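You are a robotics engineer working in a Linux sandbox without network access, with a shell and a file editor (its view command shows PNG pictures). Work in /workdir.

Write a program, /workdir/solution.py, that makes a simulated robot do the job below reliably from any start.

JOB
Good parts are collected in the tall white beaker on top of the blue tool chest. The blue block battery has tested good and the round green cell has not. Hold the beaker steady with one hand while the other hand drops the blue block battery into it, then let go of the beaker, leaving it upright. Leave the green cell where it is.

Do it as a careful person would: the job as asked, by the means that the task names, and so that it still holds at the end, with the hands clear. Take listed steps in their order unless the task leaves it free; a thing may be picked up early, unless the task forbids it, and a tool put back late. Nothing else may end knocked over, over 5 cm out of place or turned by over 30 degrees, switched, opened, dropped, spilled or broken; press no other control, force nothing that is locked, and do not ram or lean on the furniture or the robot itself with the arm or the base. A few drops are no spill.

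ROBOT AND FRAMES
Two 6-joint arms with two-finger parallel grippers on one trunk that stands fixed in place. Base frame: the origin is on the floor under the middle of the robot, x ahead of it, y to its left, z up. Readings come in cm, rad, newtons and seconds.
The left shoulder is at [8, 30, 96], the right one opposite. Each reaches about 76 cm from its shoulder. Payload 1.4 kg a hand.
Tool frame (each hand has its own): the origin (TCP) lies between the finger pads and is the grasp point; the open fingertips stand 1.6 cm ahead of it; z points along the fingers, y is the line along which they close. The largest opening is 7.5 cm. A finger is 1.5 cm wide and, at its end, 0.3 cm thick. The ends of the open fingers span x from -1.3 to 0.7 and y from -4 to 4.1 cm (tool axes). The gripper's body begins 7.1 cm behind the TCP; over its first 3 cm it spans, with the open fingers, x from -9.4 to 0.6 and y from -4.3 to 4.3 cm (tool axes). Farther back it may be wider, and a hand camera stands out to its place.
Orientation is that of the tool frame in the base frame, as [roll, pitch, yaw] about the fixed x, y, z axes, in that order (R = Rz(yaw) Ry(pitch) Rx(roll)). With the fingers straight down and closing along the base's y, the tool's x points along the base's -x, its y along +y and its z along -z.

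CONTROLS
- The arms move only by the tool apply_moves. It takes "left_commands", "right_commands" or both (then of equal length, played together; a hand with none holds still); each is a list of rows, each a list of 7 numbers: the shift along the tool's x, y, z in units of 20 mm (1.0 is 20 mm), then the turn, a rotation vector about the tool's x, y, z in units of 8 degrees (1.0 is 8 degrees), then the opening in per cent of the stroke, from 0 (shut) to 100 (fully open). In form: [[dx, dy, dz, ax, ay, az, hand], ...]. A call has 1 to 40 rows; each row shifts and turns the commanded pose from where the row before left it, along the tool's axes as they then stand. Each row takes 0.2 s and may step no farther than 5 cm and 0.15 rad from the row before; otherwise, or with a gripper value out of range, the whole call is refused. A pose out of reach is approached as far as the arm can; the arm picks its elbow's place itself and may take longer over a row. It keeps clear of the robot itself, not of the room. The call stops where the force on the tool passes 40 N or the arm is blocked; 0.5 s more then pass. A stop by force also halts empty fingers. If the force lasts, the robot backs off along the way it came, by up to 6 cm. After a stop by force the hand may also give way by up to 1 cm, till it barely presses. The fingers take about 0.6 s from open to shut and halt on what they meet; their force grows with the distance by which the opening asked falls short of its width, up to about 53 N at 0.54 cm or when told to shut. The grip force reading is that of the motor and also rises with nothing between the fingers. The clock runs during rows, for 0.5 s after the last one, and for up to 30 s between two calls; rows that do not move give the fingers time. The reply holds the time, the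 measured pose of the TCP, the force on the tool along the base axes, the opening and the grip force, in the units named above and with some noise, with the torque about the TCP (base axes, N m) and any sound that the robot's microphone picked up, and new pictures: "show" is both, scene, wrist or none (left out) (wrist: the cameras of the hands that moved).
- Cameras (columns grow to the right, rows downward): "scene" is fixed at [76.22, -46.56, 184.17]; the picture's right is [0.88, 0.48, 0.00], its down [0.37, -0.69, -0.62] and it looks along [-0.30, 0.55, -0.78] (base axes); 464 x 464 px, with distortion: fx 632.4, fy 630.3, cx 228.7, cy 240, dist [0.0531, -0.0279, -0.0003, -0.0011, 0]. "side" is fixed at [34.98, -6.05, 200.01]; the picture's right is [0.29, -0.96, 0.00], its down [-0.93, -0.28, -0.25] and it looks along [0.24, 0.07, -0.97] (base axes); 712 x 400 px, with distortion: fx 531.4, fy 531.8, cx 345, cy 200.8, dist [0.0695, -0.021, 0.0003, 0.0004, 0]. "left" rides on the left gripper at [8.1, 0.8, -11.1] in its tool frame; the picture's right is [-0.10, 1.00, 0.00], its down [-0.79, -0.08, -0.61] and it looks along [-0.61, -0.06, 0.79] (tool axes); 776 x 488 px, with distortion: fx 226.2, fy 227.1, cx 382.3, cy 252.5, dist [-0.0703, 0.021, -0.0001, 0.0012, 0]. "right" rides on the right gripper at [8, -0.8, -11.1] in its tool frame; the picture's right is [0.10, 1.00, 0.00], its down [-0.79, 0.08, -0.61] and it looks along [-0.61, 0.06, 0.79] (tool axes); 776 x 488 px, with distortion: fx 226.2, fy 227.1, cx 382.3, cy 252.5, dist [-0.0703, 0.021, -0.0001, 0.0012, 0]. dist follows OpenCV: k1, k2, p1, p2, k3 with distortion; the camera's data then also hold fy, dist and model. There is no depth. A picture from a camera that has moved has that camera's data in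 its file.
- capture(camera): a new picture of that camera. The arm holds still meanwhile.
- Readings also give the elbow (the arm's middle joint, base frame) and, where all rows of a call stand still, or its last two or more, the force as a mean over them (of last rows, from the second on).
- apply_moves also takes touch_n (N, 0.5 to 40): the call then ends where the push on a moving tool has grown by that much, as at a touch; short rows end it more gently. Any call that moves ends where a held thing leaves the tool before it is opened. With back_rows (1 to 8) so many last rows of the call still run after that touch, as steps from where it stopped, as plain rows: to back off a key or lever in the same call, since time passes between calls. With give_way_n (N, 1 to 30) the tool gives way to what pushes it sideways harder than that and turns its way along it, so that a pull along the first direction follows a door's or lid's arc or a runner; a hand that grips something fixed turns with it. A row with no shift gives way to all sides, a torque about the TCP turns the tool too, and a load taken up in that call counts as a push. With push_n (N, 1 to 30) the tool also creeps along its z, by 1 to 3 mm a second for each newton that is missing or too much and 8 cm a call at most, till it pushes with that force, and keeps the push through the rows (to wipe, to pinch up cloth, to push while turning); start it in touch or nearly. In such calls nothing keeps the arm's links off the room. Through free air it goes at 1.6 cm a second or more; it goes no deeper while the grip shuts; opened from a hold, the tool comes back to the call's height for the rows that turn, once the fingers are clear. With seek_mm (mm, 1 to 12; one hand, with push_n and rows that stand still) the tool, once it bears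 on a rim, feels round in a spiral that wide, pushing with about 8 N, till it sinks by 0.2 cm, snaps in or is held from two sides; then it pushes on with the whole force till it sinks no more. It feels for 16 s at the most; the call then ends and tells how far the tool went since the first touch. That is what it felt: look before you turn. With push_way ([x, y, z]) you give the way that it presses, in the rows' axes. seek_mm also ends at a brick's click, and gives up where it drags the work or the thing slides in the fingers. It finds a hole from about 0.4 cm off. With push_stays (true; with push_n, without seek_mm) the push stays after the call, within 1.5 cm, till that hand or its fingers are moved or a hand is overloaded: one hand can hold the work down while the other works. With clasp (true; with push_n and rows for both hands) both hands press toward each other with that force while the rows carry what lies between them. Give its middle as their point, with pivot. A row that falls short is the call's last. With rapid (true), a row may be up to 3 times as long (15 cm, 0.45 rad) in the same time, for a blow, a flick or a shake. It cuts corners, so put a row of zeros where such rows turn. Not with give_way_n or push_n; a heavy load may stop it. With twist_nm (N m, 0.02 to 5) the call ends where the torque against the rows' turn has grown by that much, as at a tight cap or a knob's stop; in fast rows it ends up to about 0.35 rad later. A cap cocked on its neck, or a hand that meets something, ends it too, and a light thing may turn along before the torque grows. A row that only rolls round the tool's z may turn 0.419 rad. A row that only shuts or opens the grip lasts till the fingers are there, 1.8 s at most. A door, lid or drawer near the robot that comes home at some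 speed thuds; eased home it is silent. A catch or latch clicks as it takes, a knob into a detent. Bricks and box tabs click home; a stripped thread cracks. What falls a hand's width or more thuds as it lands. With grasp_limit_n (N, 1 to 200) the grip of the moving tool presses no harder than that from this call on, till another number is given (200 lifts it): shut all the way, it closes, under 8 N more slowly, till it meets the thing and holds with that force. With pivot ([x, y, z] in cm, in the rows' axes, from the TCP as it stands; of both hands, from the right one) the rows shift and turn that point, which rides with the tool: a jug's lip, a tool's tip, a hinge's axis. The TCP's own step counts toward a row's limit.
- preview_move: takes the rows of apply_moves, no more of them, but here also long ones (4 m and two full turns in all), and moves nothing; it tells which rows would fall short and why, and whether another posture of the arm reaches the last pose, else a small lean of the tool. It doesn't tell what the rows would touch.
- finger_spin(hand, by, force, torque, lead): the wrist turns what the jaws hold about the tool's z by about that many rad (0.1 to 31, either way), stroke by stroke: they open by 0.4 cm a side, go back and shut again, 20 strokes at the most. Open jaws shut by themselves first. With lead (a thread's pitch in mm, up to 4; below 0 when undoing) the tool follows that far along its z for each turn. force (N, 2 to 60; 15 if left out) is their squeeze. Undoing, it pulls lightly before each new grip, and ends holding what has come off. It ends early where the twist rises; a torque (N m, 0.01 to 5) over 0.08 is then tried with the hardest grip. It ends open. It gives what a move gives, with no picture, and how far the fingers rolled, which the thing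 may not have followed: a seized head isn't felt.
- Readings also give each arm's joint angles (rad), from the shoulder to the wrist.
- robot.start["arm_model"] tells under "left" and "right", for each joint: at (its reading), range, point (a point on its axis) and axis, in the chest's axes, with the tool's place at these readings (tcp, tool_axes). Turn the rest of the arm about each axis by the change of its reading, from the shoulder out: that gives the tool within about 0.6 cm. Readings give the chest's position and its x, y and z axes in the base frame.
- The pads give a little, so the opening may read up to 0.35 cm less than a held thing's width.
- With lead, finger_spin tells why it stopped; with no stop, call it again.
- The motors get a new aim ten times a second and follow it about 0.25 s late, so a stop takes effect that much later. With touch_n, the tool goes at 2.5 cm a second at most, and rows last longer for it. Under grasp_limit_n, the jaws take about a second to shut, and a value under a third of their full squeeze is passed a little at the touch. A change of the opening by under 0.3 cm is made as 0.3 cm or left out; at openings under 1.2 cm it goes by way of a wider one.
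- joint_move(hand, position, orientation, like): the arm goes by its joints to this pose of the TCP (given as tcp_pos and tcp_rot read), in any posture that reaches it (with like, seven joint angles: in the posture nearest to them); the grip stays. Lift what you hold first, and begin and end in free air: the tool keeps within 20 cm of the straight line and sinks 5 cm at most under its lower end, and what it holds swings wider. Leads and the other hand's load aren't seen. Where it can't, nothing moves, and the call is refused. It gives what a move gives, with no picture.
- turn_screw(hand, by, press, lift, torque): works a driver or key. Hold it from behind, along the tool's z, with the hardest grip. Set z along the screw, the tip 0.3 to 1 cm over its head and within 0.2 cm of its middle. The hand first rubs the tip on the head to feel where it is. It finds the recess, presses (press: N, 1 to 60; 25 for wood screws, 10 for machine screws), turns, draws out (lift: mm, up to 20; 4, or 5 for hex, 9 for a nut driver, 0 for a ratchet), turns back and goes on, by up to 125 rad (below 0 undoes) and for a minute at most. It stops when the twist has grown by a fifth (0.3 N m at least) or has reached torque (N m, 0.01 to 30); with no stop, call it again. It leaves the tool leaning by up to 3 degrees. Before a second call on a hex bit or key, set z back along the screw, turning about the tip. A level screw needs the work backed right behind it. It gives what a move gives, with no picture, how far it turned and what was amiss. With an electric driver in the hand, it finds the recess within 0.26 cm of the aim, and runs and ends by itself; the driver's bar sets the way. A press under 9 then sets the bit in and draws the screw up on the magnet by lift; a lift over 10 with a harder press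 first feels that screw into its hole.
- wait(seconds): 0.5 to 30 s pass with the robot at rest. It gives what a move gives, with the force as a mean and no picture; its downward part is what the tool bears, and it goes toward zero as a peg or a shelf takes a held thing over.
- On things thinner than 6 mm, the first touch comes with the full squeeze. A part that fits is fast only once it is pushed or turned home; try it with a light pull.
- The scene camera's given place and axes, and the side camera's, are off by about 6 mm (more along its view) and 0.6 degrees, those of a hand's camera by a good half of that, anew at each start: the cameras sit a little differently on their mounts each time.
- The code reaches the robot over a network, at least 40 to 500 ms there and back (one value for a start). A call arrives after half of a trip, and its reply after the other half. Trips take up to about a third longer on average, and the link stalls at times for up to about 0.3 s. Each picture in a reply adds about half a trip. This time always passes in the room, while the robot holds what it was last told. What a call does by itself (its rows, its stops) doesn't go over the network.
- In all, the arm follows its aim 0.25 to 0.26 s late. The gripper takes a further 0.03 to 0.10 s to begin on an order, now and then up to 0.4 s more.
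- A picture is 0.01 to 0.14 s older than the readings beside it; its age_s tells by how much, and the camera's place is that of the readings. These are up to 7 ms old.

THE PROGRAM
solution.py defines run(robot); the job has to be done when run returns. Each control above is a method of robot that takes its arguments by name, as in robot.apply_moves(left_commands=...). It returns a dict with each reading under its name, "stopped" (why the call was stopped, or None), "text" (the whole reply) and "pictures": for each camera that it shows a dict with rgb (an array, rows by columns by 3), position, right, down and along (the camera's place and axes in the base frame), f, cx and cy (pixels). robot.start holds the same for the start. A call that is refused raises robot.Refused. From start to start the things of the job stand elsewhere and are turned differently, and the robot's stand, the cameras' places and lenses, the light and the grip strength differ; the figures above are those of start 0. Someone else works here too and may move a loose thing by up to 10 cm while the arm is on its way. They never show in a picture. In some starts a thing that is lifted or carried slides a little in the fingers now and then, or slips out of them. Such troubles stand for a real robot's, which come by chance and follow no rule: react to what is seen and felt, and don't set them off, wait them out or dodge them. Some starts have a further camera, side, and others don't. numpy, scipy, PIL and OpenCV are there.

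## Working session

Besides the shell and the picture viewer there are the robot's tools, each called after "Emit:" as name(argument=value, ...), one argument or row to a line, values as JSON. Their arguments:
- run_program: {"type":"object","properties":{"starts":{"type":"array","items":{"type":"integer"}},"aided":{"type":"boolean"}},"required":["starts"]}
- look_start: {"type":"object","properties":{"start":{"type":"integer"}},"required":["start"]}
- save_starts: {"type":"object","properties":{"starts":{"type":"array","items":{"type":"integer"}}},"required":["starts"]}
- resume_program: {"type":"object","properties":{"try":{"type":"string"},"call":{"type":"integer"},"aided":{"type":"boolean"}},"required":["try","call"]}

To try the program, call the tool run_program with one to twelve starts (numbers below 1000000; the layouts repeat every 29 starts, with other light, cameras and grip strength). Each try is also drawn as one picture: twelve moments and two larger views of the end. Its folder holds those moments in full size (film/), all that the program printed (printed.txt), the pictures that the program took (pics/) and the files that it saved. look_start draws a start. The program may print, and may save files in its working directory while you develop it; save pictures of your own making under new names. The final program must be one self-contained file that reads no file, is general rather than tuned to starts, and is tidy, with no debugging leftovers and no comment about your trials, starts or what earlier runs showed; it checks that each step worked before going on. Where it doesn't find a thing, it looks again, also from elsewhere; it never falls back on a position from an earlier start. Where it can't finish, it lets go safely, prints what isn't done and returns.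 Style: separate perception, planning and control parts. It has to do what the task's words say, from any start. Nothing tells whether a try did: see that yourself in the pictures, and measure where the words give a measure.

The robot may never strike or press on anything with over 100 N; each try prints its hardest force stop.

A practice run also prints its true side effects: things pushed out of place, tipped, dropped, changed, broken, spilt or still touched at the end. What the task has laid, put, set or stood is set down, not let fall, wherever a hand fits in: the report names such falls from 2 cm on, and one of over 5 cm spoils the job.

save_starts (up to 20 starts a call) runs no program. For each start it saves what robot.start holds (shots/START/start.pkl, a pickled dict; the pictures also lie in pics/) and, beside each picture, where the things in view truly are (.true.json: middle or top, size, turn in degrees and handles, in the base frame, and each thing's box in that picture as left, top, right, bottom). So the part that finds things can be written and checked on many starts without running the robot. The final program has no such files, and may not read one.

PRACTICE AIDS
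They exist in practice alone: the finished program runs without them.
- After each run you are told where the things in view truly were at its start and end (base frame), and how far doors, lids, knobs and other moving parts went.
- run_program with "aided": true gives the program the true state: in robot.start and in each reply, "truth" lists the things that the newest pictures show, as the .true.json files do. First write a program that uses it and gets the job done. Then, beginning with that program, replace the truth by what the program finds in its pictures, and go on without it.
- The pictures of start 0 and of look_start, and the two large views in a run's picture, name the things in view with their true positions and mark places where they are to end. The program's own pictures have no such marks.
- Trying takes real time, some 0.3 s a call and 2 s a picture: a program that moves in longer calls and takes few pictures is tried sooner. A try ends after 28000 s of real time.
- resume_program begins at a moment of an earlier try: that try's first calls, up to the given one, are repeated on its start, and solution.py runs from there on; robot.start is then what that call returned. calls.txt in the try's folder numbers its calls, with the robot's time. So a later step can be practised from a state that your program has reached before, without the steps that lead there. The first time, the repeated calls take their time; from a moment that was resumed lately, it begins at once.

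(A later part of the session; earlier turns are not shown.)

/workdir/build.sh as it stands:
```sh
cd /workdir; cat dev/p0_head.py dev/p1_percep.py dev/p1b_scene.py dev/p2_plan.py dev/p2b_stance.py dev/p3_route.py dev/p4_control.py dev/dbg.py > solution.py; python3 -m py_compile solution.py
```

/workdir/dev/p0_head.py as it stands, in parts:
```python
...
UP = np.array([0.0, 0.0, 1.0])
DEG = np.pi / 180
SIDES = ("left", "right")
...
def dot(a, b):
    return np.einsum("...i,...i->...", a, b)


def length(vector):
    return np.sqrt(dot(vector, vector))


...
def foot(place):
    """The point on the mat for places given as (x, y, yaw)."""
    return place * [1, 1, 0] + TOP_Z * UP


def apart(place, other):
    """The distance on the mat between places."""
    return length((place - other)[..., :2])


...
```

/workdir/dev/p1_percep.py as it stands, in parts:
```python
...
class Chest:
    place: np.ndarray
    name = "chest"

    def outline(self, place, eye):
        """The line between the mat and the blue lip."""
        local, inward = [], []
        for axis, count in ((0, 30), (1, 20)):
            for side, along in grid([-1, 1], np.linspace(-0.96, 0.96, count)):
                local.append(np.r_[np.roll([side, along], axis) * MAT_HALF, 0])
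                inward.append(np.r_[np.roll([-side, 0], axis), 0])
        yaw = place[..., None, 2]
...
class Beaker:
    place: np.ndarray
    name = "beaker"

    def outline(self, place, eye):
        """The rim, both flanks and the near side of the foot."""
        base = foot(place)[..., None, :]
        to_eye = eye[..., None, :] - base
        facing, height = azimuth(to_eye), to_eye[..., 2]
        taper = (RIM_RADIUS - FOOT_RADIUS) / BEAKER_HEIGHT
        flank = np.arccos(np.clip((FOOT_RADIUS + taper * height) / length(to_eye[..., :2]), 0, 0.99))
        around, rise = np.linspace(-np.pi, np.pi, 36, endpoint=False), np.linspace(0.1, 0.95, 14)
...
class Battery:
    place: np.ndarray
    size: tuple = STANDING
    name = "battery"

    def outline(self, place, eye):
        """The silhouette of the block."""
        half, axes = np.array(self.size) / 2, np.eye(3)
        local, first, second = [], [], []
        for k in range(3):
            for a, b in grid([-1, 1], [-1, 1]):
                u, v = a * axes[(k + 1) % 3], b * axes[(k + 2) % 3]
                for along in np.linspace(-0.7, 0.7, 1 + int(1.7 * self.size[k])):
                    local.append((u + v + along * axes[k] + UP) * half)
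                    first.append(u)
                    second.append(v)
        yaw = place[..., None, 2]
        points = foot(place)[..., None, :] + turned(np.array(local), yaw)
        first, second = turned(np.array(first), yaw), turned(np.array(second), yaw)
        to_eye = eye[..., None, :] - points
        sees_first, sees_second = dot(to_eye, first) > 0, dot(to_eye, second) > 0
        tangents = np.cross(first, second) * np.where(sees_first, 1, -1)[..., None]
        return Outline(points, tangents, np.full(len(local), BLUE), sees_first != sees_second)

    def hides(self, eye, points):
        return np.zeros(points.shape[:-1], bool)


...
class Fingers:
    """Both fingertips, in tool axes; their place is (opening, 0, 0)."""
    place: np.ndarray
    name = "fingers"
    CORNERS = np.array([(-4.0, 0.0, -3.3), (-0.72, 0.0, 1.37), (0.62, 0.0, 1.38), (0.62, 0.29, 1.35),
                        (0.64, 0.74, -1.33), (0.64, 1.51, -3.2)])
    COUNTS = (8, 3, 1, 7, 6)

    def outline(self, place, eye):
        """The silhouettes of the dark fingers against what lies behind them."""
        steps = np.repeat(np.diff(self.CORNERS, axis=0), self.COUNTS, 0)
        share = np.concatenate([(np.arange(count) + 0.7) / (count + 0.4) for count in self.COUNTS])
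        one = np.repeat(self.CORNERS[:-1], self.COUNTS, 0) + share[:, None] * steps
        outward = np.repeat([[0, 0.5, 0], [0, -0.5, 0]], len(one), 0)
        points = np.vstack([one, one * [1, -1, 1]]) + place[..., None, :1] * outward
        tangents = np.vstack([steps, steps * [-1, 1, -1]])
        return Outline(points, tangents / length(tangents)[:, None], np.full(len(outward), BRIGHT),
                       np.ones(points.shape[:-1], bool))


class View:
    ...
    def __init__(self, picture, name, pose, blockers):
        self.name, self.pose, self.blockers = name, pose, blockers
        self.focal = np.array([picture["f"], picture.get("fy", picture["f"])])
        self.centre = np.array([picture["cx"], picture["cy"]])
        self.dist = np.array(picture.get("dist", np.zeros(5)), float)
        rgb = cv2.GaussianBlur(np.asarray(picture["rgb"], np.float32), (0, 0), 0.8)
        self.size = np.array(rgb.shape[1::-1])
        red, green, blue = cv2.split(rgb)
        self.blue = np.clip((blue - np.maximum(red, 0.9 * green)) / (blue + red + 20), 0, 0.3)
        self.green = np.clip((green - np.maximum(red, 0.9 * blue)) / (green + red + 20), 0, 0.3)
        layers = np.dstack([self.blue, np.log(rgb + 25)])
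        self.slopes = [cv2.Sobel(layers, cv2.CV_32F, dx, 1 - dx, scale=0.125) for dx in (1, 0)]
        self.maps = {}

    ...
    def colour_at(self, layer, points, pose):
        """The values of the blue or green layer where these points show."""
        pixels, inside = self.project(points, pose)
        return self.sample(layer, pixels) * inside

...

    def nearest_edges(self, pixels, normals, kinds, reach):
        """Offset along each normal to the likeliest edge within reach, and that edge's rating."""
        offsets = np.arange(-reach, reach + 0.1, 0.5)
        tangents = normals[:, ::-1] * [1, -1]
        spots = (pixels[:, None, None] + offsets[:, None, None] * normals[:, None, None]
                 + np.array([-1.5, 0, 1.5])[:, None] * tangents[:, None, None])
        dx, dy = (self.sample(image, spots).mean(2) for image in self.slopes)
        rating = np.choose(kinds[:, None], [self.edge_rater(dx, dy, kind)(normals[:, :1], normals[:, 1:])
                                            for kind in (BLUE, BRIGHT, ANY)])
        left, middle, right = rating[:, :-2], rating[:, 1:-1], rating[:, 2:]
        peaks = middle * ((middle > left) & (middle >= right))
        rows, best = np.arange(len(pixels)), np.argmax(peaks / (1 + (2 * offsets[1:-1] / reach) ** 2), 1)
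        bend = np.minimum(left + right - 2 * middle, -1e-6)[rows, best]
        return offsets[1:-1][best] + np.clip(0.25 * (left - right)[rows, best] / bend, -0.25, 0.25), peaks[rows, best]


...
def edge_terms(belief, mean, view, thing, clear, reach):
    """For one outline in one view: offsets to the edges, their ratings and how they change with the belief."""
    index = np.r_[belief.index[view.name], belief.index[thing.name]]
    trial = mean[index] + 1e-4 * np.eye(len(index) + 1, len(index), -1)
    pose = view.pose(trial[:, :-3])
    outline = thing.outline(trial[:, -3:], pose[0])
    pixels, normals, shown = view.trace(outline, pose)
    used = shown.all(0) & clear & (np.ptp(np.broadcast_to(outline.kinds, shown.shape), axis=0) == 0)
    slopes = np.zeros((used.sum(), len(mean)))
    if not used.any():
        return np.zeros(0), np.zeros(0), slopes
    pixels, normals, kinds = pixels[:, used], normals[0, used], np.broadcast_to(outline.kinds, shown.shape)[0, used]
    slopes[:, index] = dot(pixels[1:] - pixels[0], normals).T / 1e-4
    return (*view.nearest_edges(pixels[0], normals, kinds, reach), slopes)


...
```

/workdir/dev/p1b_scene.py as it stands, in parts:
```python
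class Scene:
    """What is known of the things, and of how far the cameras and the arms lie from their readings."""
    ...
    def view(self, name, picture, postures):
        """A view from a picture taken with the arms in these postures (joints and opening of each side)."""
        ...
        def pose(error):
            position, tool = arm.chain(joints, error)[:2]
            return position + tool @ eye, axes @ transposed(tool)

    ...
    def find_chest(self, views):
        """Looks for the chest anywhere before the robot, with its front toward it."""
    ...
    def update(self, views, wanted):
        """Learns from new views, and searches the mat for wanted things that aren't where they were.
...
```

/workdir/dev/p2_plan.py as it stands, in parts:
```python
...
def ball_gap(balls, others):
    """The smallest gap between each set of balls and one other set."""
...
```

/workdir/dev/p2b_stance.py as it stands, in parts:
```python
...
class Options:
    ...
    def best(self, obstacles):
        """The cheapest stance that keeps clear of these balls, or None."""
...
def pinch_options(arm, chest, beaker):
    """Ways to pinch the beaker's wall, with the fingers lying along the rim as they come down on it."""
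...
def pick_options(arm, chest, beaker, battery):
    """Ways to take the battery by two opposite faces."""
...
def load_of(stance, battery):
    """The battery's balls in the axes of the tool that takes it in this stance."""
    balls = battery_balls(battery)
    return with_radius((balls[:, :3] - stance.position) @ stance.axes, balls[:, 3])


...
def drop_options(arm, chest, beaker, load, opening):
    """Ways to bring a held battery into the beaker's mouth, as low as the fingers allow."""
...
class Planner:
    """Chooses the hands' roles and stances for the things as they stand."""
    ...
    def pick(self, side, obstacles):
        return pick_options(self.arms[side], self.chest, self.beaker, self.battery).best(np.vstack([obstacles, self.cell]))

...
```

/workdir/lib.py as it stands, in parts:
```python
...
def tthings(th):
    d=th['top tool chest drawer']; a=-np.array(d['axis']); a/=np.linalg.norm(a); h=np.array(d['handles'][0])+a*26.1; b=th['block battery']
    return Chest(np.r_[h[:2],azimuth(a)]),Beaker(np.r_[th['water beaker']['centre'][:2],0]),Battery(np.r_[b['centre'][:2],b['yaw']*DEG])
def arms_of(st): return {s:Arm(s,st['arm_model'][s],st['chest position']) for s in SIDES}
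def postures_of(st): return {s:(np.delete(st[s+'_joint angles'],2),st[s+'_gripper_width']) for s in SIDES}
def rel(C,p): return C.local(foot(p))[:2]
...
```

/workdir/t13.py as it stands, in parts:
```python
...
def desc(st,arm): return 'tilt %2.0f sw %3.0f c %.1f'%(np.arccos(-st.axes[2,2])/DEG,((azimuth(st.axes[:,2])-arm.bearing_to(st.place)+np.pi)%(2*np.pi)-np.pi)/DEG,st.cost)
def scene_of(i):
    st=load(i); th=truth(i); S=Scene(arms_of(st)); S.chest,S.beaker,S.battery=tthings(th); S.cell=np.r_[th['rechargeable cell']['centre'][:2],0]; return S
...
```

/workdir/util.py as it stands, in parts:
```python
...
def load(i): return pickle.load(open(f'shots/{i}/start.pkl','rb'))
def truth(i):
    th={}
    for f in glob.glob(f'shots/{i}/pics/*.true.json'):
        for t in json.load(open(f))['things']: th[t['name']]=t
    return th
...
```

Emit:
run_program(
  starts=[21,7,12],
  aided=true,
)

```text
start 21: the program ran to its end; ended at 196 s after 104 calls; force stops 0; side effects: none; picture: runs/007_start21/film.png
truly, at the start (base frame, cm): block battery middle [53.8, -9.0, 98.4], turned -86.0 degrees; water beaker middle [56.8, 2.4, 102.5], turned 94.0 degrees; rechargeable cell middle [55.0, 15.9, 96.7], turned -90.0 degrees; top tool chest drawer middle [61.1, 5.0, 87.2], slid to 0.0 (shut 0.0, open 37.5); second tool chest drawer middle [61.1, 5.0, 77.9], slid to 0.0 (shut 0.0, open 37.5); third tool chest drawer middle [61.1, 5.0, 68.5], slid to 0.0 (shut 0.0, open 37.5)
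truly, at the end (base frame, cm): block battery middle [53.8, -9.0, 98.4], turned -86.0 degrees; water beaker middle [56.8, 2.4, 102.5], turned 94.0 degrees; rechargeable cell middle [55.0, 15.9, 96.7], turned -90.0 degrees; disc drive middle [80.9, -18.0, 98.0], turned -95.0 degrees; top tool chest drawer middle [61.1, 5.0, 87.2], slid to 0.0 (shut 0.0, open 37.5); console top shell middle [78.0, 18.9, 97.9], turned -87.0 degrees; second tool chest drawer middle [61.1, 5.0, 77.9], slid to 0.0 (shut 0.0, open 37.5)
truly, parts that move: top tool chest drawer slides from 0 (shut) to 375 (open) mm: 0 at the start, 0 to 0 on the way, 0 at the end; second tool chest drawer slides from 0 (shut) to 375 (open) mm: 0 at the start, 0 to 0 on the way, 0 at the end; third tool chest drawer slides from 0 (shut) to 375 (open) mm: 0 at the start, 0 to 0 on the way, 0 at the end
left True [10.   -3.71 77.94 48.77 90.   -0.  ]
 j 1 [ 0.3   0.09 -0.29 -0.2  -0.22 -0.07  0.12 -0.2 ] half 0.16
 j 2 [ 0.4  -0.03 -1.1  -1.18 -1.1   0.32  0.11 -0.73] half 0.59
 j 3 [ 0.22  0.14 -0.36 -0.16 -0.47  0.03  0.22 -0.04] half 0.25
 j 4 [ 0.16  0.47 -0.25 -0.85 -0.53  0.88  0.39 -0.62] half 0.56
 j 5 [ 0.6   0.28 -0.39 -0.58 -0.5   0.4   0.2  -0.41] half 0.39
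 j 6 [ 0.32  0.52 -0.49 -0.57 -0.48  0.41  0.38 -0.29] half 0.49
right True [10.   15.43 79.16 10.41 90.    0.  ]
 j 1 [ 0.12  0.09 -0.12 -0.2  -0.22 -0.02  0.12 -0.08] half 0.16
 j 2 [ 0.63  0.54 -0.87 -0.78 -0.98  0.43  0.63 -0.67] half 0.73
 j 3 [-0.16  0.38 -0.23 -0.37 -0.45  0.27 -0.04 -0.77] half 0.29
 j 4 [ 0.19  0.62 -0.79 -0.36 -0.62  0.39 -0.1  -0.76] half 0.37
 j 5 [ 0.6   0.62 -0.5  -0.53 -0.21  0.69  0.48 -0.41] half 0.46
 j 6 [ 0.32  0.18 -0.32 -0.29 -0.2   0.3   0.21 -0.52] half 0.22

start 7: the program ran to its end; ended at 193 s after 104 calls; force stops 0; side effects: none; picture: runs/007_start7/film.png
truly, at the start (base frame, cm): block battery middle [58.8, -8.7, 98.4], turned -153.0 degrees; water beaker middle [52.0, 2.0, 102.5], turned 5.0 degrees; rechargeable cell middle [50.0, 21.8, 96.7], turned -90.0 degrees; top tool chest drawer middle [56.1, 15.0, 87.2], slid to 0.0 (shut 0.0, open 37.5); second tool chest drawer middle [56.1, 15.0, 77.9], slid to 0.0 (shut 0.0, open 37.5); third tool chest drawer middle [56.1, 15.0, 68.5], slid to 0.0 (shut 0.0, open 37.5); fourth tool chest drawer middle [56.1, 15.0, 59.2], slid to 0.0 (shut 0.0, open 37.5); console top shell middle [73.0, 24.8, 97.9], turned -87.0 degrees; disc drive middle [75.9, -8.0, 98.0], turned -95.0 degrees
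truly, at the end (base frame, cm): block battery middle [58.8, -8.7, 98.4], turned -153.0 degrees; water beaker middle [52.0, 2.0, 102.5], turned 5.0 degrees; rechargeable cell middle [50.0, 21.8, 96.7], turned -90.0 degrees; disc drive middle [75.9, -8.0, 98.0], turned -95.0 degrees; top tool chest drawer middle [56.1, 15.0, 87.2], slid to 0.0 (shut 0.0, open 37.5); console top shell middle [73.0, 24.8, 97.9], turned -87.0 degrees; second tool chest drawer middle [56.1, 15.0, 77.9], slid to 0.0 (shut 0.0, open 37.5)
truly, parts that move: top tool chest drawer slides from 0 (shut) to 375 (open) mm: 0 at the start, 0 to 0 on the way, 0 at the end; second tool chest drawer slides from 0 (shut) to 375 (open) mm: 0 at the start, 0 to 0 on the way, 0 at the end; third tool chest drawer slides from 0 (shut) to 375 (open) mm: 0 at the start, 0 to 0 on the way, 0 at the end; fourth tool chest drawer slides from 0 (shut) to 375 (open) mm: 0 at the start, 0 to 0 on the way, 0 at the end
left True [10.   -3.71 77.94 48.77 90.   -0.  ]
 j 1 [ 0.12  0.21 -0.17 -0.2  -0.22  0.21  0.18 -0.2 ] half 0.20
 j 2 [ 0.28  0.37 -0.7  -0.73 -0.69  0.37  0.51 -0.78] half 0.58
 j 3 [ 0.63  0.37 -0.47 -0.38 -0.24  0.26  0.34  0.13] half 0.33
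 j 4 [ 0.27  0.36 -0.71 -0.05 -0.42  0.25  0.39 -0.45] half 0.30
 j 5 [ 0.6   0.51 -0.39 -0.41 -0.32  0.57  0.71 -0.13] half 0.49
 j 6 [ 0.38  0.69 -0.2  -0.4  -0.31  0.41  0.38 -0.17] half 0.45
right True [10.   15.43 79.16 10.41 90.    0.  ]
 j 1 [ 0.18  0.38 -0.12 -0.08  0.    0.33  0.41 -0.03] half 0.22
 j 2 [ 0.63  0.54 -1.04 -0.78 -0.98  0.66  0.86 -0.56] half 0.79
 j 3 [ 0.19  0.15 -0.23 -0.37 -0.62  0.45  0.24 -0.42] half 0.35
 j 4 [ 0.3   0.39 -0.68 -0.71 -0.67 -0.07  0.42 -0.48] half 0.55
 j 5 [ 0.48  0.51 -0.39 -0.41 -0.21  0.29  0.48 -0.53] half 0.40
 j 6 [ 0.32  0.12 -0.2  -0.4  -0.31  0.58  0.61 -0.11] half 0.36

start 12: the program ran to its end; ended at 194 s after 104 calls; force stops 0; side effects: none; picture: runs/007_start12/film.png
truly, at the start (base frame, cm): block battery middle [57.1, -10.6, 98.4], turned 28.0 degrees; water beaker middle [49.7, 9.1, 102.5], turned -77.0 degrees; rechargeable cell middle [50.0, 26.1, 96.7], turned -90.0 degrees; top tool chest drawer middle [56.1, 15.0, 87.2], slid to 0.0 (shut 0.0, open 37.5); second tool chest drawer middle [56.1, 15.0, 77.9], slid to 0.0 (shut 0.0, open 37.5); third tool chest drawer middle [56.1, 15.0, 68.5], slid to 0.0 (shut 0.0, open 37.5); fourth tool chest drawer middle [56.1, 15.0, 59.2], slid to 0.0 (shut 0.0, open 37.5); console top shell middle [73.0, 29.1, 97.9], turned -87.0 degrees; disc drive middle [75.9, -8.0, 98.0], turned -95.0 degrees
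truly, at the end (base frame, cm): block battery middle [57.1, -10.6, 98.4], turned 28.0 degrees; water beaker middle [49.7, 9.1, 102.5], turned -77.0 degrees; rechargeable cell middle [50.0, 26.1, 96.7], turned -90.0 degrees; disc drive middle [75.9, -8.0, 98.0], turned -95.0 degrees; top tool chest drawer middle [56.1, 15.0, 87.2], slid to 0.0 (shut 0.0, open 37.5); console top shell middle [73.0, 29.1, 97.9], turned -87.0 degrees; second tool chest drawer middle [56.1, 15.0, 77.9], slid to 0.0 (shut 0.0, open 37.5)
truly, parts that move: top tool chest drawer slides from 0 (shut) to 375 (open) mm: 0 at the start, 0 to 0 on the way, 0 at the end; second tool chest drawer slides from 0 (shut) to 375 (open) mm: 0 at the start, 0 to 0 on the way, 0 at the end; third tool chest drawer slides from 0 (shut) to 375 (open) mm: 0 at the start, 0 to 0 on the way, 0 at the end; fourth tool chest drawer slides from 0 (shut) to 375 (open) mm: 0 at the start, 0 to 0 on the way, 0 at the end
left True [10.   -3.71 77.94 48.77 90.   -0.  ]
 j 1 [ 0.01  0.09 -0.17 -0.31 -0.28  0.21  0.12 -0.31] half 0.20
 j 2 [ 0.28  0.31 -0.7  -0.61 -0.98  0.72  0.28 -0.78] half 0.55
 j 3 [-0.06  0.25 -0.65 -0.38 -0.58  0.14 -0.18 -0.56] half 0.26
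 j 4 [ 0.56  0.76 -0.42 -0.45 -0.36  0.25  0.56 -0.51] half 0.53
 j 5 [ 0.2   0.28 -0.5  -0.53 -0.5   0.51  0.48 -0.41] half 0.45
 j 6 [ 0.38  0.29 -0.38 -0.4  -0.2   0.41  0.38 -0.29] half 0.32
right True [10.   15.43 79.16 10.41 90.    0.  ]
 j 1 [ 0.12  0.09 -0.29 -0.31 -0.28  0.1   0.12 -0.31] half 0.20
 j 2 [ 0.51  0.54 -1.04 -1.07 -0.87  0.83  0.74 -0.78] half 0.80
 j 3 [ 0.07  0.15 -0.51 -0.54 -0.45  0.04 -0.16 -0.42] half 0.25
 j 4 [ 0.53  0.39 -0.79 -0.36 -1.02  0.34  0.02 -0.59] half 0.45
 j 5 [ 0.71  0.68 -0.39 -0.53 -0.32  0.51  0.6  -0.41] half 0.53
 j 6 [ 0.38  0.58 -0.38 -0.4  -0.48  0.53  0.38 -0.29] half 0.46
```

```bash
cd /workdir && cat > t14.py <<'E'
from t13 import *
for i in range(29):
    S=scene_of(i); P=Planner(S); o=f"{i:2d} chest {S.chest.place[:2]} {S.chest.place[2]/DEG:3.0f} beaker {rel(S.chest,S.beaker.place)} bat {rel(S.chest,S.battery.place)} d {apart(S.beaker.place,S.battery.place):.1f} "
    for s in SIDES:
        A=S.arms[s]; pk=P.pick(s,np.zeros((0,4))); pn=pinch_options(A,S.chest,S.beaker).stances
        o+=f"| {s[0]} bk {apart(S.beaker.place,A.base):.0f} {('c%.1f'%pn[0].cost) if pn else '--'} bat {apart(S.battery.place,A.base):.0f} {desc(pk,A) if pk else '--'} "
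    print(o)
E
python3 t14.py
```

```text
 0 chest [75.9  5. ]  -0 beaker [-14.2  -1.9] bat [-10.7 -12.9] d 11.5 | l bk 62 c0.2 bat 70 -- | r bk 65 c0.7 bat 63 tilt 50 sw   6 c 1.7 
 1 chest [75.9 10. ]  -0 beaker [-14.6 -12.1] bat [-17.7 -24.2] d 12.5 | l bk 64 c0.5 bat 68 tilt 65 sw   7 c 0.7 | r bk 62 c0.2 bat 55 tilt 45 sw  40 c 0.1 
 2 chest [75.9 10. ]  -0 beaker [-14.3 -10.6] bat [-14.2 -24.3] d 13.7 | l bk 63 c0.4 bat 71 -- | r bk 63 c0.3 bat 58 tilt 45 sw  10 c 0.0 
 3 chest [75.9  5. ]  -0 beaker [-17.5 -20.4] bat [-18.3 -29.1] d 8.7 | l bk 69 c3.9 bat 75 -- | r bk 54 c0.0 bat 52 tilt 70 sw   7 c 2.4 
 4 chest [75.9 10. ]  -0 beaker [-15.5 -14.7] bat [-10.9 -23.1] d 9.6 | l bk 65 c0.7 bat 73 -- | r bk 60 c0.1 bat 61 tilt 50 sw  29 c 6.4 
 5 chest [75.9  5. ]  -0 beaker [-16.4 -20.8] bat [-14.  -31.4] d 10.9 | l bk 70 c7.6 bat 79 -- | r bk 55 c0.0 bat 56 tilt 65 sw  20 c 0.4 
 6 chest [75.9  5. ]  -0 beaker [-14.5 -13.6] bat [ -7.4 -32. ] d 19.7 | l bk 68 c1.7 bat 85 -- | r bk 59 c0.0 bat 63 tilt 50 sw  14 c 0.6 
 7 chest [65.9 15. ]  -0 beaker [-13.9 -13. ] bat [ -7.1 -23.7] d 12.7 | l bk 54 c0.0 bat 65 -- | r bk 56 c0.0 bat 57 tilt 45 sw   5 c 0.0 
 8 chest [70.9 10. ]  -0 beaker [-16.5 -13.2] bat [ -1.9 -24.2] d 18.3 | l bk 59 c0.0 bat 77 -- | r bk 55 c0.0 bat 65 tilt 55 sw   9 c 1.6 
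 9 chest [80.9  5. ]  -0 beaker [-16.5 -16.4] bat [-19.5 -32.2] d 16.1 | l bk 72 c13.6 bat 80 -- | r bk 61 c0.2 bat 55 tilt 40 sw   1 c 0.0 
10 chest [75.9  5. ]  -0 beaker [ -7.7 -20.6] bat [-16.9 -22. ] d 9.3 | l bk 77 -- bat 71 tilt 75 sw  30 c 1.6 | r bk 64 c0.5 bat 55 tilt 50 sw -18 c 0.3 
11 chest [75.9  5. ]  -0 beaker [-17.   -7.8] bat [-20.2 -18.4] d 11.1 | l bk 62 c0.2 bat 66 tilt 70 sw  35 c 0.2 | r bk 59 c0.0 bat 52 tilt 65 sw -24 c 0.1 
12 chest [65.9 15. ]  -0 beaker [-16.2  -5.9] bat [ -8.8 -25.6] d 21.0 | l bk 48 c0.0 bat 65 tilt 55 sw  -8 c 4.6 | r bk 59 c0.0 bat 55 tilt 40 sw   7 c 0.0 
13 chest [75.9  5. ]  -0 beaker [-12.9  -7.9] bat [-13.  -15.9] d 8.0 | l bk 66 c1.1 bat 70 -- | r bk 63 c0.4 bat 60 tilt 55 sw  41 c 2.7 
14 chest [80.9 10. ]  -0 beaker [-11.5  -5. ] bat [-20.5 -17.3] d 15.2 | l bk 68 c2.2 bat 66 tilt 65 sw  12 c 0.0 | r bk 72 -- bat 59 tilt 60 sw -45 c 0.2 
15 chest [46.56 53.66]  45 beaker [ -6.87 -15.84] bat [-19.38 -20.44] d 13.3 | l bk 48 c0.0 bat 42 tilt 25 sw -18 c 0.3 | r bk 82 -- bat 69 tilt 75 sw  13 c 0.0 
16 chest [43.06 57.16]  45 beaker [-16.06 -22.91] bat [ -2.27 -30.62] d 15.8 | l bk 42 c0.0 bat 57 tilt 40 sw -28 c 5.0 | r bk 73 -- bat 86 -- 
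17 chest [65.9  5. ]  -0 beaker [-10.1 -18.3] bat [ -5.9 -30.3] d 12.7 | l bk 66 c1.1 bat 77 -- | r bk 53 c0.0 bat 54 tilt 35 sw  -3 c 0.8 
18 chest [70.9  5. ]  -0 beaker [-15.8 -13.5] bat [-14.  -22.1] d 8.8 | l bk 62 c0.3 bat 69 -- | r bk 54 c0.0 bat 53 tilt 50 sw  56 c 1.3 
19 chest [70.9 20. ]  -0 beaker [-14.3 -12.7] bat [-14.8 -23.4] d 10.7 | l bk 55 c0.0 bat 60 tilt 65 sw  28 c 2.3 | r bk 63 c0.3 bat 57 tilt 55 sw  48 c 0.2 
20 chest [75.9  5. ]  -0 beaker [-15.1 -13.4] bat [-19.6 -26.7] d 14.0 | l bk 67 c1.4 bat 72 tilt 70 sw   3 c 2.9 | r bk 59 c0.0 bat 51 tilt 30 sw  22 c 0.0 
21 chest [70.9  5. ]  -0 beaker [-14.1  -2.6] bat [-17.1 -14. ] d 11.8 | l bk 58 c0.0 bat 62 tilt 65 sw  43 c 0.5 | r bk 60 c0.1 bat 52 tilt 60 sw -20 c 0.3 
22 chest [70.9 20. ]  -0 beaker [-12.2  -9.5] bat [ -9.  -25.6] d 16.4 | l bk 56 c0.0 bat 66 -- | r bk 66 c1.2 bat 61 tilt 45 sw  15 c 0.4 
23 chest [70.9  5. ]  -0 beaker [-15.8 -14.4] bat [-19.8 -27.8] d 14.0 | l bk 63 c0.4 bat 69 tilt 75 sw  19 c 0.1 | r bk 53 c0.0 bat 46 tilt 25 sw -40 c 0.0 
24 chest [65.9 15. ]  -0 beaker [-15.9  -9. ] bat [ -8.9 -30.6] d 22.7 | l bk 50 c0.0 bat 68 -- | r bk 57 c0.0 bat 53 tilt 45 sw  52 c 0.2 
25 chest [75.9  5. ]  -0 beaker [-15.7  -8.8] bat [-17.2 -18.8] d 10.1 | l bk 64 c0.5 bat 69 tilt 75 sw  40 c 1.2 | r bk 60 c0.1 bat 55 tilt 75 sw -17 c 0.7 
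26 chest [80.9  5. ]  -0 beaker [ -9.9 -12.4] bat [-18.8 -30.1] d 19.8 | l bk 75 -- bat 79 -- | r bk 69 c2.3 bat 56 tilt 45 sw  -1 c 0.0 
27 chest [46.56 53.66]  45 beaker [ -9.27 -14.85] bat [-18.18 -30.83] d 18.3 | l bk 45 c0.0 bat 51 tilt 30 sw -25 c 0.4 | r bk 80 -- bat 70 tilt 75 sw  -1 c 0.3 
28 chest [80.9 10. ]  -0 beaker [-11.4 -11.6] bat [-18.9 -26.2] d 16.4 | l bk 71 c7.8 bat 73 tilt 85 sw  34 c 2.1 | r bk 70 c3.9 bat 58 tilt 45 sw  -4 c 0.0 
```

```bash
cd /workdir && cat > t15.py <<'E'
from t13 import *
for i in eval(sys.argv[1]):
    S=scene_of(i); P=Planner(S); L,R=S.arms['left'],S.arms['right']
    pn=pinch_options(L,S.chest,S.beaker); pks=pick_options(R,S.chest,S.beaker,S.battery); pk=pks.best(P.cell)
    dr=drop_options(R,S.chest,S.beaker,load_of(pk,S.battery),4.0)
    print(i,'pinches',len(pn.stances),'drops',len(dr.stances),dr.cost[:3],'pick',desc(pk,R))
    for p,b in list(zip(pn.stances,pn.balls))[:5]:
        d=dr.best(b); k=pks.best(np.vstack([b,P.cell]))
        print('   ',desc(p,L),int(np.sign((p.position-foot(p.place))@p.axes[:,1])),'drop',d and desc(d,R),'pick',k and desc(k,R), 'maxgap',ball_gap(dr.balls,b).max().round(1))
E
python3 t15.py "[2,6,20,23,9,5,4,7]"
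```

```text
2 pinches 60 drops 250 [0.33 0.35 0.35] pick tilt 45 sw  10 c 0.0
    tilt 63 sw -10 c 0.4 -1 drop None pick tilt 45 sw  10 c 0.0 maxgap -1.1
    tilt 63 sw  10 c 0.4 1 drop None pick tilt 45 sw  10 c 0.0 maxgap 0.7
    tilt 63 sw  20 c 0.4 1 drop None pick tilt 45 sw  10 c 0.0 maxgap 0.7
    tilt 63 sw -20 c 0.4 -1 drop None pick tilt 45 sw  10 c 0.0 maxgap -0.8
    tilt 63 sw   0 c 0.5 1 drop None pick tilt 45 sw  10 c 0.0 maxgap 0.8
6 pinches 52 drops 250 [0.28 0.29 0.29] pick tilt 50 sw  14 c 0.6
    tilt 72 sw -10 c 1.7 -1 drop None pick tilt 50 sw  14 c 0.6 maxgap -0.9
    tilt 72 sw  10 c 1.7 1 drop None pick tilt 50 sw  14 c 0.6 maxgap 0.6
    tilt 72 sw -20 c 1.7 -1 drop None pick tilt 50 sw  14 c 0.6 maxgap -0.9
    tilt 72 sw  20 c 1.7 1 drop None pick tilt 50 sw  14 c 0.6 maxgap 0.4
    tilt 75 sw -10 c 2.1 -1 drop None pick tilt 50 sw  14 c 0.6 maxgap -1.0
20 pinches 60 drops 250 [0.31 0.35 0.36] pick tilt 30 sw  22 c 0.0
    tilt 69 sw  10 c 1.4 1 drop None pick tilt 30 sw  22 c 0.0 maxgap 0.4
    tilt 69 sw -10 c 1.4 -1 drop None pick tilt 45 sw  22 c 0.0 maxgap -1.1
    tilt 72 sw -10 c 1.6 -1 drop None pick tilt 45 sw  22 c 0.0 maxgap -1.0
    tilt 72 sw  10 c 1.6 1 drop None pick tilt 30 sw  22 c 0.0 maxgap 0.5
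    tilt 72 sw -20 c 1.6 -1 drop None pick tilt 45 sw  22 c 0.0 maxgap -0.9
23 pinches 60 drops 250 [0.15 0.16 0.16] pick tilt 25 sw -40 c 0.0
    tilt 60 sw -10 c 0.4 -1 drop None pick tilt 25 sw -40 c 0.3 maxgap -1.0
    tilt 60 sw  10 c 0.4 1 drop None pick tilt 25 sw -40 c 0.0 maxgap 0.5
    tilt 60 sw  20 c 0.4 1 drop None pick tilt 25 sw -40 c 0.0 maxgap 0.5
    tilt 60 sw -20 c 0.4 -1 drop None pick tilt 25 sw -40 c 0.0 maxgap -0.8
    tilt 63 sw -10 c 0.4 -1 drop None pick tilt 25 sw -40 c 0.3 maxgap -0.9
9 pinches 4 drops 250 [0.31 0.32 0.32] pick tilt 40 sw   1 c 0.0
    tilt 84 sw -10 c 13.6 -1 drop None pick tilt 40 sw   1 c 0.0 maxgap -1.1
    tilt 84 sw  10 c 13.6 1 drop None pick tilt 40 sw   1 c 0.0 maxgap 0.7
    tilt 84 sw  20 c 13.6 1 drop None pick tilt 40 sw   1 c 0.0 maxgap 0.5
    tilt 84 sw -20 c 13.6 -1 drop None pick tilt 40 sw   1 c 0.0 maxgap -0.8
5 pinches 16 drops 250 [0.08 0.09 0.09] pick tilt 65 sw  20 c 0.4
    tilt 81 sw  10 c 7.6 1 drop None pick tilt 65 sw  20 c 0.4 maxgap 0.4
    tilt 81 sw -10 c 7.6 -1 drop None pick tilt 60 sw  20 c 1.0 maxgap -1.0
    tilt 81 sw  20 c 7.7 1 drop None pick tilt 65 sw  20 c 0.4 maxgap 0.2
    tilt 81 sw -20 c 7.7 -1 drop None pick tilt 65 sw  20 c 0.4 maxgap -0.9
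    tilt 81 sw   0 c 7.9 -1 drop None pick tilt 60 sw  20 c 1.8 maxgap -1.2
4 pinches 60 drops 250 [0.34 0.35 0.35] pick tilt 50 sw  29 c 6.4
    tilt 66 sw -10 c 0.7 -1 drop None pick tilt 50 sw  29 c 6.8 maxgap -1.1
    tilt 66 sw  10 c 0.7 1 drop None pick tilt 50 sw  29 c 6.4 maxgap 0.9
    tilt 66 sw -20 c 0.7 -1 drop None pick tilt 50 sw  29 c 6.4 maxgap -0.7
    tilt 66 sw  20 c 0.7 1 drop tilt 72 sw  30 c 3.9 pick tilt 50 sw  29 c 6.4 maxgap 0.9
    tilt 66 sw   0 c 0.8 -1 drop None pick tilt 50 sw  29 c 8.1 maxgap -1.6
7 pinches 60 drops 250 [0.19 0.2  0.2 ] pick tilt 45 sw   5 c 0.0
    tilt 51 sw   0 c 0.0 1 drop tilt 65 sw  30 c 2.5 pick tilt 45 sw   5 c 0.0 maxgap 1.2
    tilt 51 sw   0 c 0.0 -1 drop None pick tilt 45 sw   5 c 0.0 maxgap -1.7
    tilt 48 sw -10 c 0.0 -1 drop None pick tilt 45 sw   5 c 0.0 maxgap -1.3
    tilt 48 sw  10 c 0.0 1 drop tilt 65 sw  30 c 2.4 pick tilt 45 sw   5 c 0.0 maxgap 1.2
    tilt 54 sw   0 c 0.0 -1 drop None pick tilt 45 sw   5 c 0.0 maxgap -1.6
```

```bash
cd /workdir && mkdir -p old/c2 && cp dev/p*.py old/c2/ && python3 - <<'E'
import re
def sub(f,a,b,n=1):
    s=open(f).read(); assert s.count(a)>=1,(f,a); open(f,'w').write(s.replace(a,b) if n==0 else s.replace(a,b,n))
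f='dev/p1_percep.py'
sub(f,'''    def nearest_edges(self, pixels, normals, kinds, reach):
        """Offset along each normal to the likeliest edge within reach, and that edge's rating."""
        offsets = np.arange(-reach, reach + 0.1, 0.5)
        tangents = normals[:, ::-1] * [1, -1]
        spots = (pixels[:, None, None] + offsets[:, None, None] * normals[:, None, None]
''','''    def nearest_edges(self, pixels, normals, kinds, reach, units):
        """Offset along each normal to the likeliest edge within reach, in units of so many pixels, and its rating."""
        offsets = np.arange(-reach, reach + 0.1, 0.5)
        tangents = normals[:, ::-1] * [1, -1]
        spots = (pixels[:, None, None] + offsets[:, None, None] * (units * normals)[:, None, None]
''')
sub(f,'''    slopes[:, index] = dot(pixels[1:] - pixels[0], normals).T / 1e-4
    return (*view.nearest_edges(pixels[0], normals, kinds, reach), slopes)
''','''    units = np.clip(thing.roughness * view.focal[0] / length(outline.points[0, used] - pose[0][0]), 1, 3)[:, None]
    slopes[:, index] = dot(pixels[1:] - pixels[0], normals).T / 1e-4 / units
    return (*view.nearest_edges(pixels[0], normals, kinds, reach, units), slopes)
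''')
sub(f,'''    """For one outline in one view: offsets to the edges, their ratings and how they change with the belief."""''',
'''    """For one outline in one view: offsets to the edges, their ratings and how they change with the belief.

    Offsets count in pixels, or in the outline's roughness (cm) where a thing is so near that this is more.
    """''')
sub(f,'    name = "chest"\n','    name, roughness = "chest", 0.1\n')
sub(f,'    name = "beaker"\n','    name, roughness = "beaker", 0.1\n')
sub(f,'    name = "battery"\n','    name, roughness = "battery", 0.12\n')
sub(f,'    name = "fingers"\n','    name, roughness = "fingers", 0.0\n')
sub(f,'np.maximum(red, 0.9 * blue)) / (green','np.maximum(red, 0.75 * blue)) / (green')
E
cat > t16.py <<'E'
from lib import *
# cell colour test
for cams in (['scene'],['side']):
  out=[]
  for i in range(29):
    st=load(i); th=truth(i); S=Scene(arms_of(st)); C,B,b=tthings(th)
    views=[S.view(n,st['pictures'][n],postures_of(st)) for n in cams]
    S.find_chest(views)
    if not S.chest: out.append('nochest'); continue
    S.update(views,('beaker',))
    places=S.chest.places(0.5,1)
    g=sum(np.minimum(v.colour_at(v.green,foot(places)+.7*UP,v.pose(S.belief[v.name])),0.3) for v in views)
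    c=np.r_[th['rechargeable cell']['centre'][:2],0]; near=apart(places,c)<5
    out.append('%.2f/%.2f'%(g[near].max(),g[~near].max()))
  print(cams,*out)
E
python3 t16.py
```

```text
['scene'] 0.13/0.03 0.16/0.03 0.15/0.02 0.17/0.04 0.16/0.04 0.16/0.02 0.00/0.04 0.00/0.04 0.14/0.05 0.15/0.03 0.15/0.05 0.17/0.04 0.15/0.02 0.17/0.03 0.00/0.02 0.02/0.06 nochest 0.17/0.05 0.15/0.03 0.00/0.01 0.15/0.05 0.17/0.05 0.18/0.04 0.16/0.05 0.13/0.05 0.17/0.04 0.15/0.04 0.01/0.03 0.00/0.03
['side'] 0.15/0.03 0.16/0.04 0.14/0.03 0.15/0.03 0.15/0.03 0.15/0.02 0.17/0.05 0.15/0.04 0.13/0.06 0.14/0.01 0.15/0.00 0.16/0.04 0.15/0.03 0.15/0.04 0.16/0.03 0.11/0.04 0.15/0.04 0.15/0.03 0.14/0.03 0.15/0.02 0.15/0.03 0.16/0.04 0.15/0.03 0.15/0.03 0.16/0.03 0.16/0.04 0.16/0.04 0.01/0.03 0.16/0.04
```

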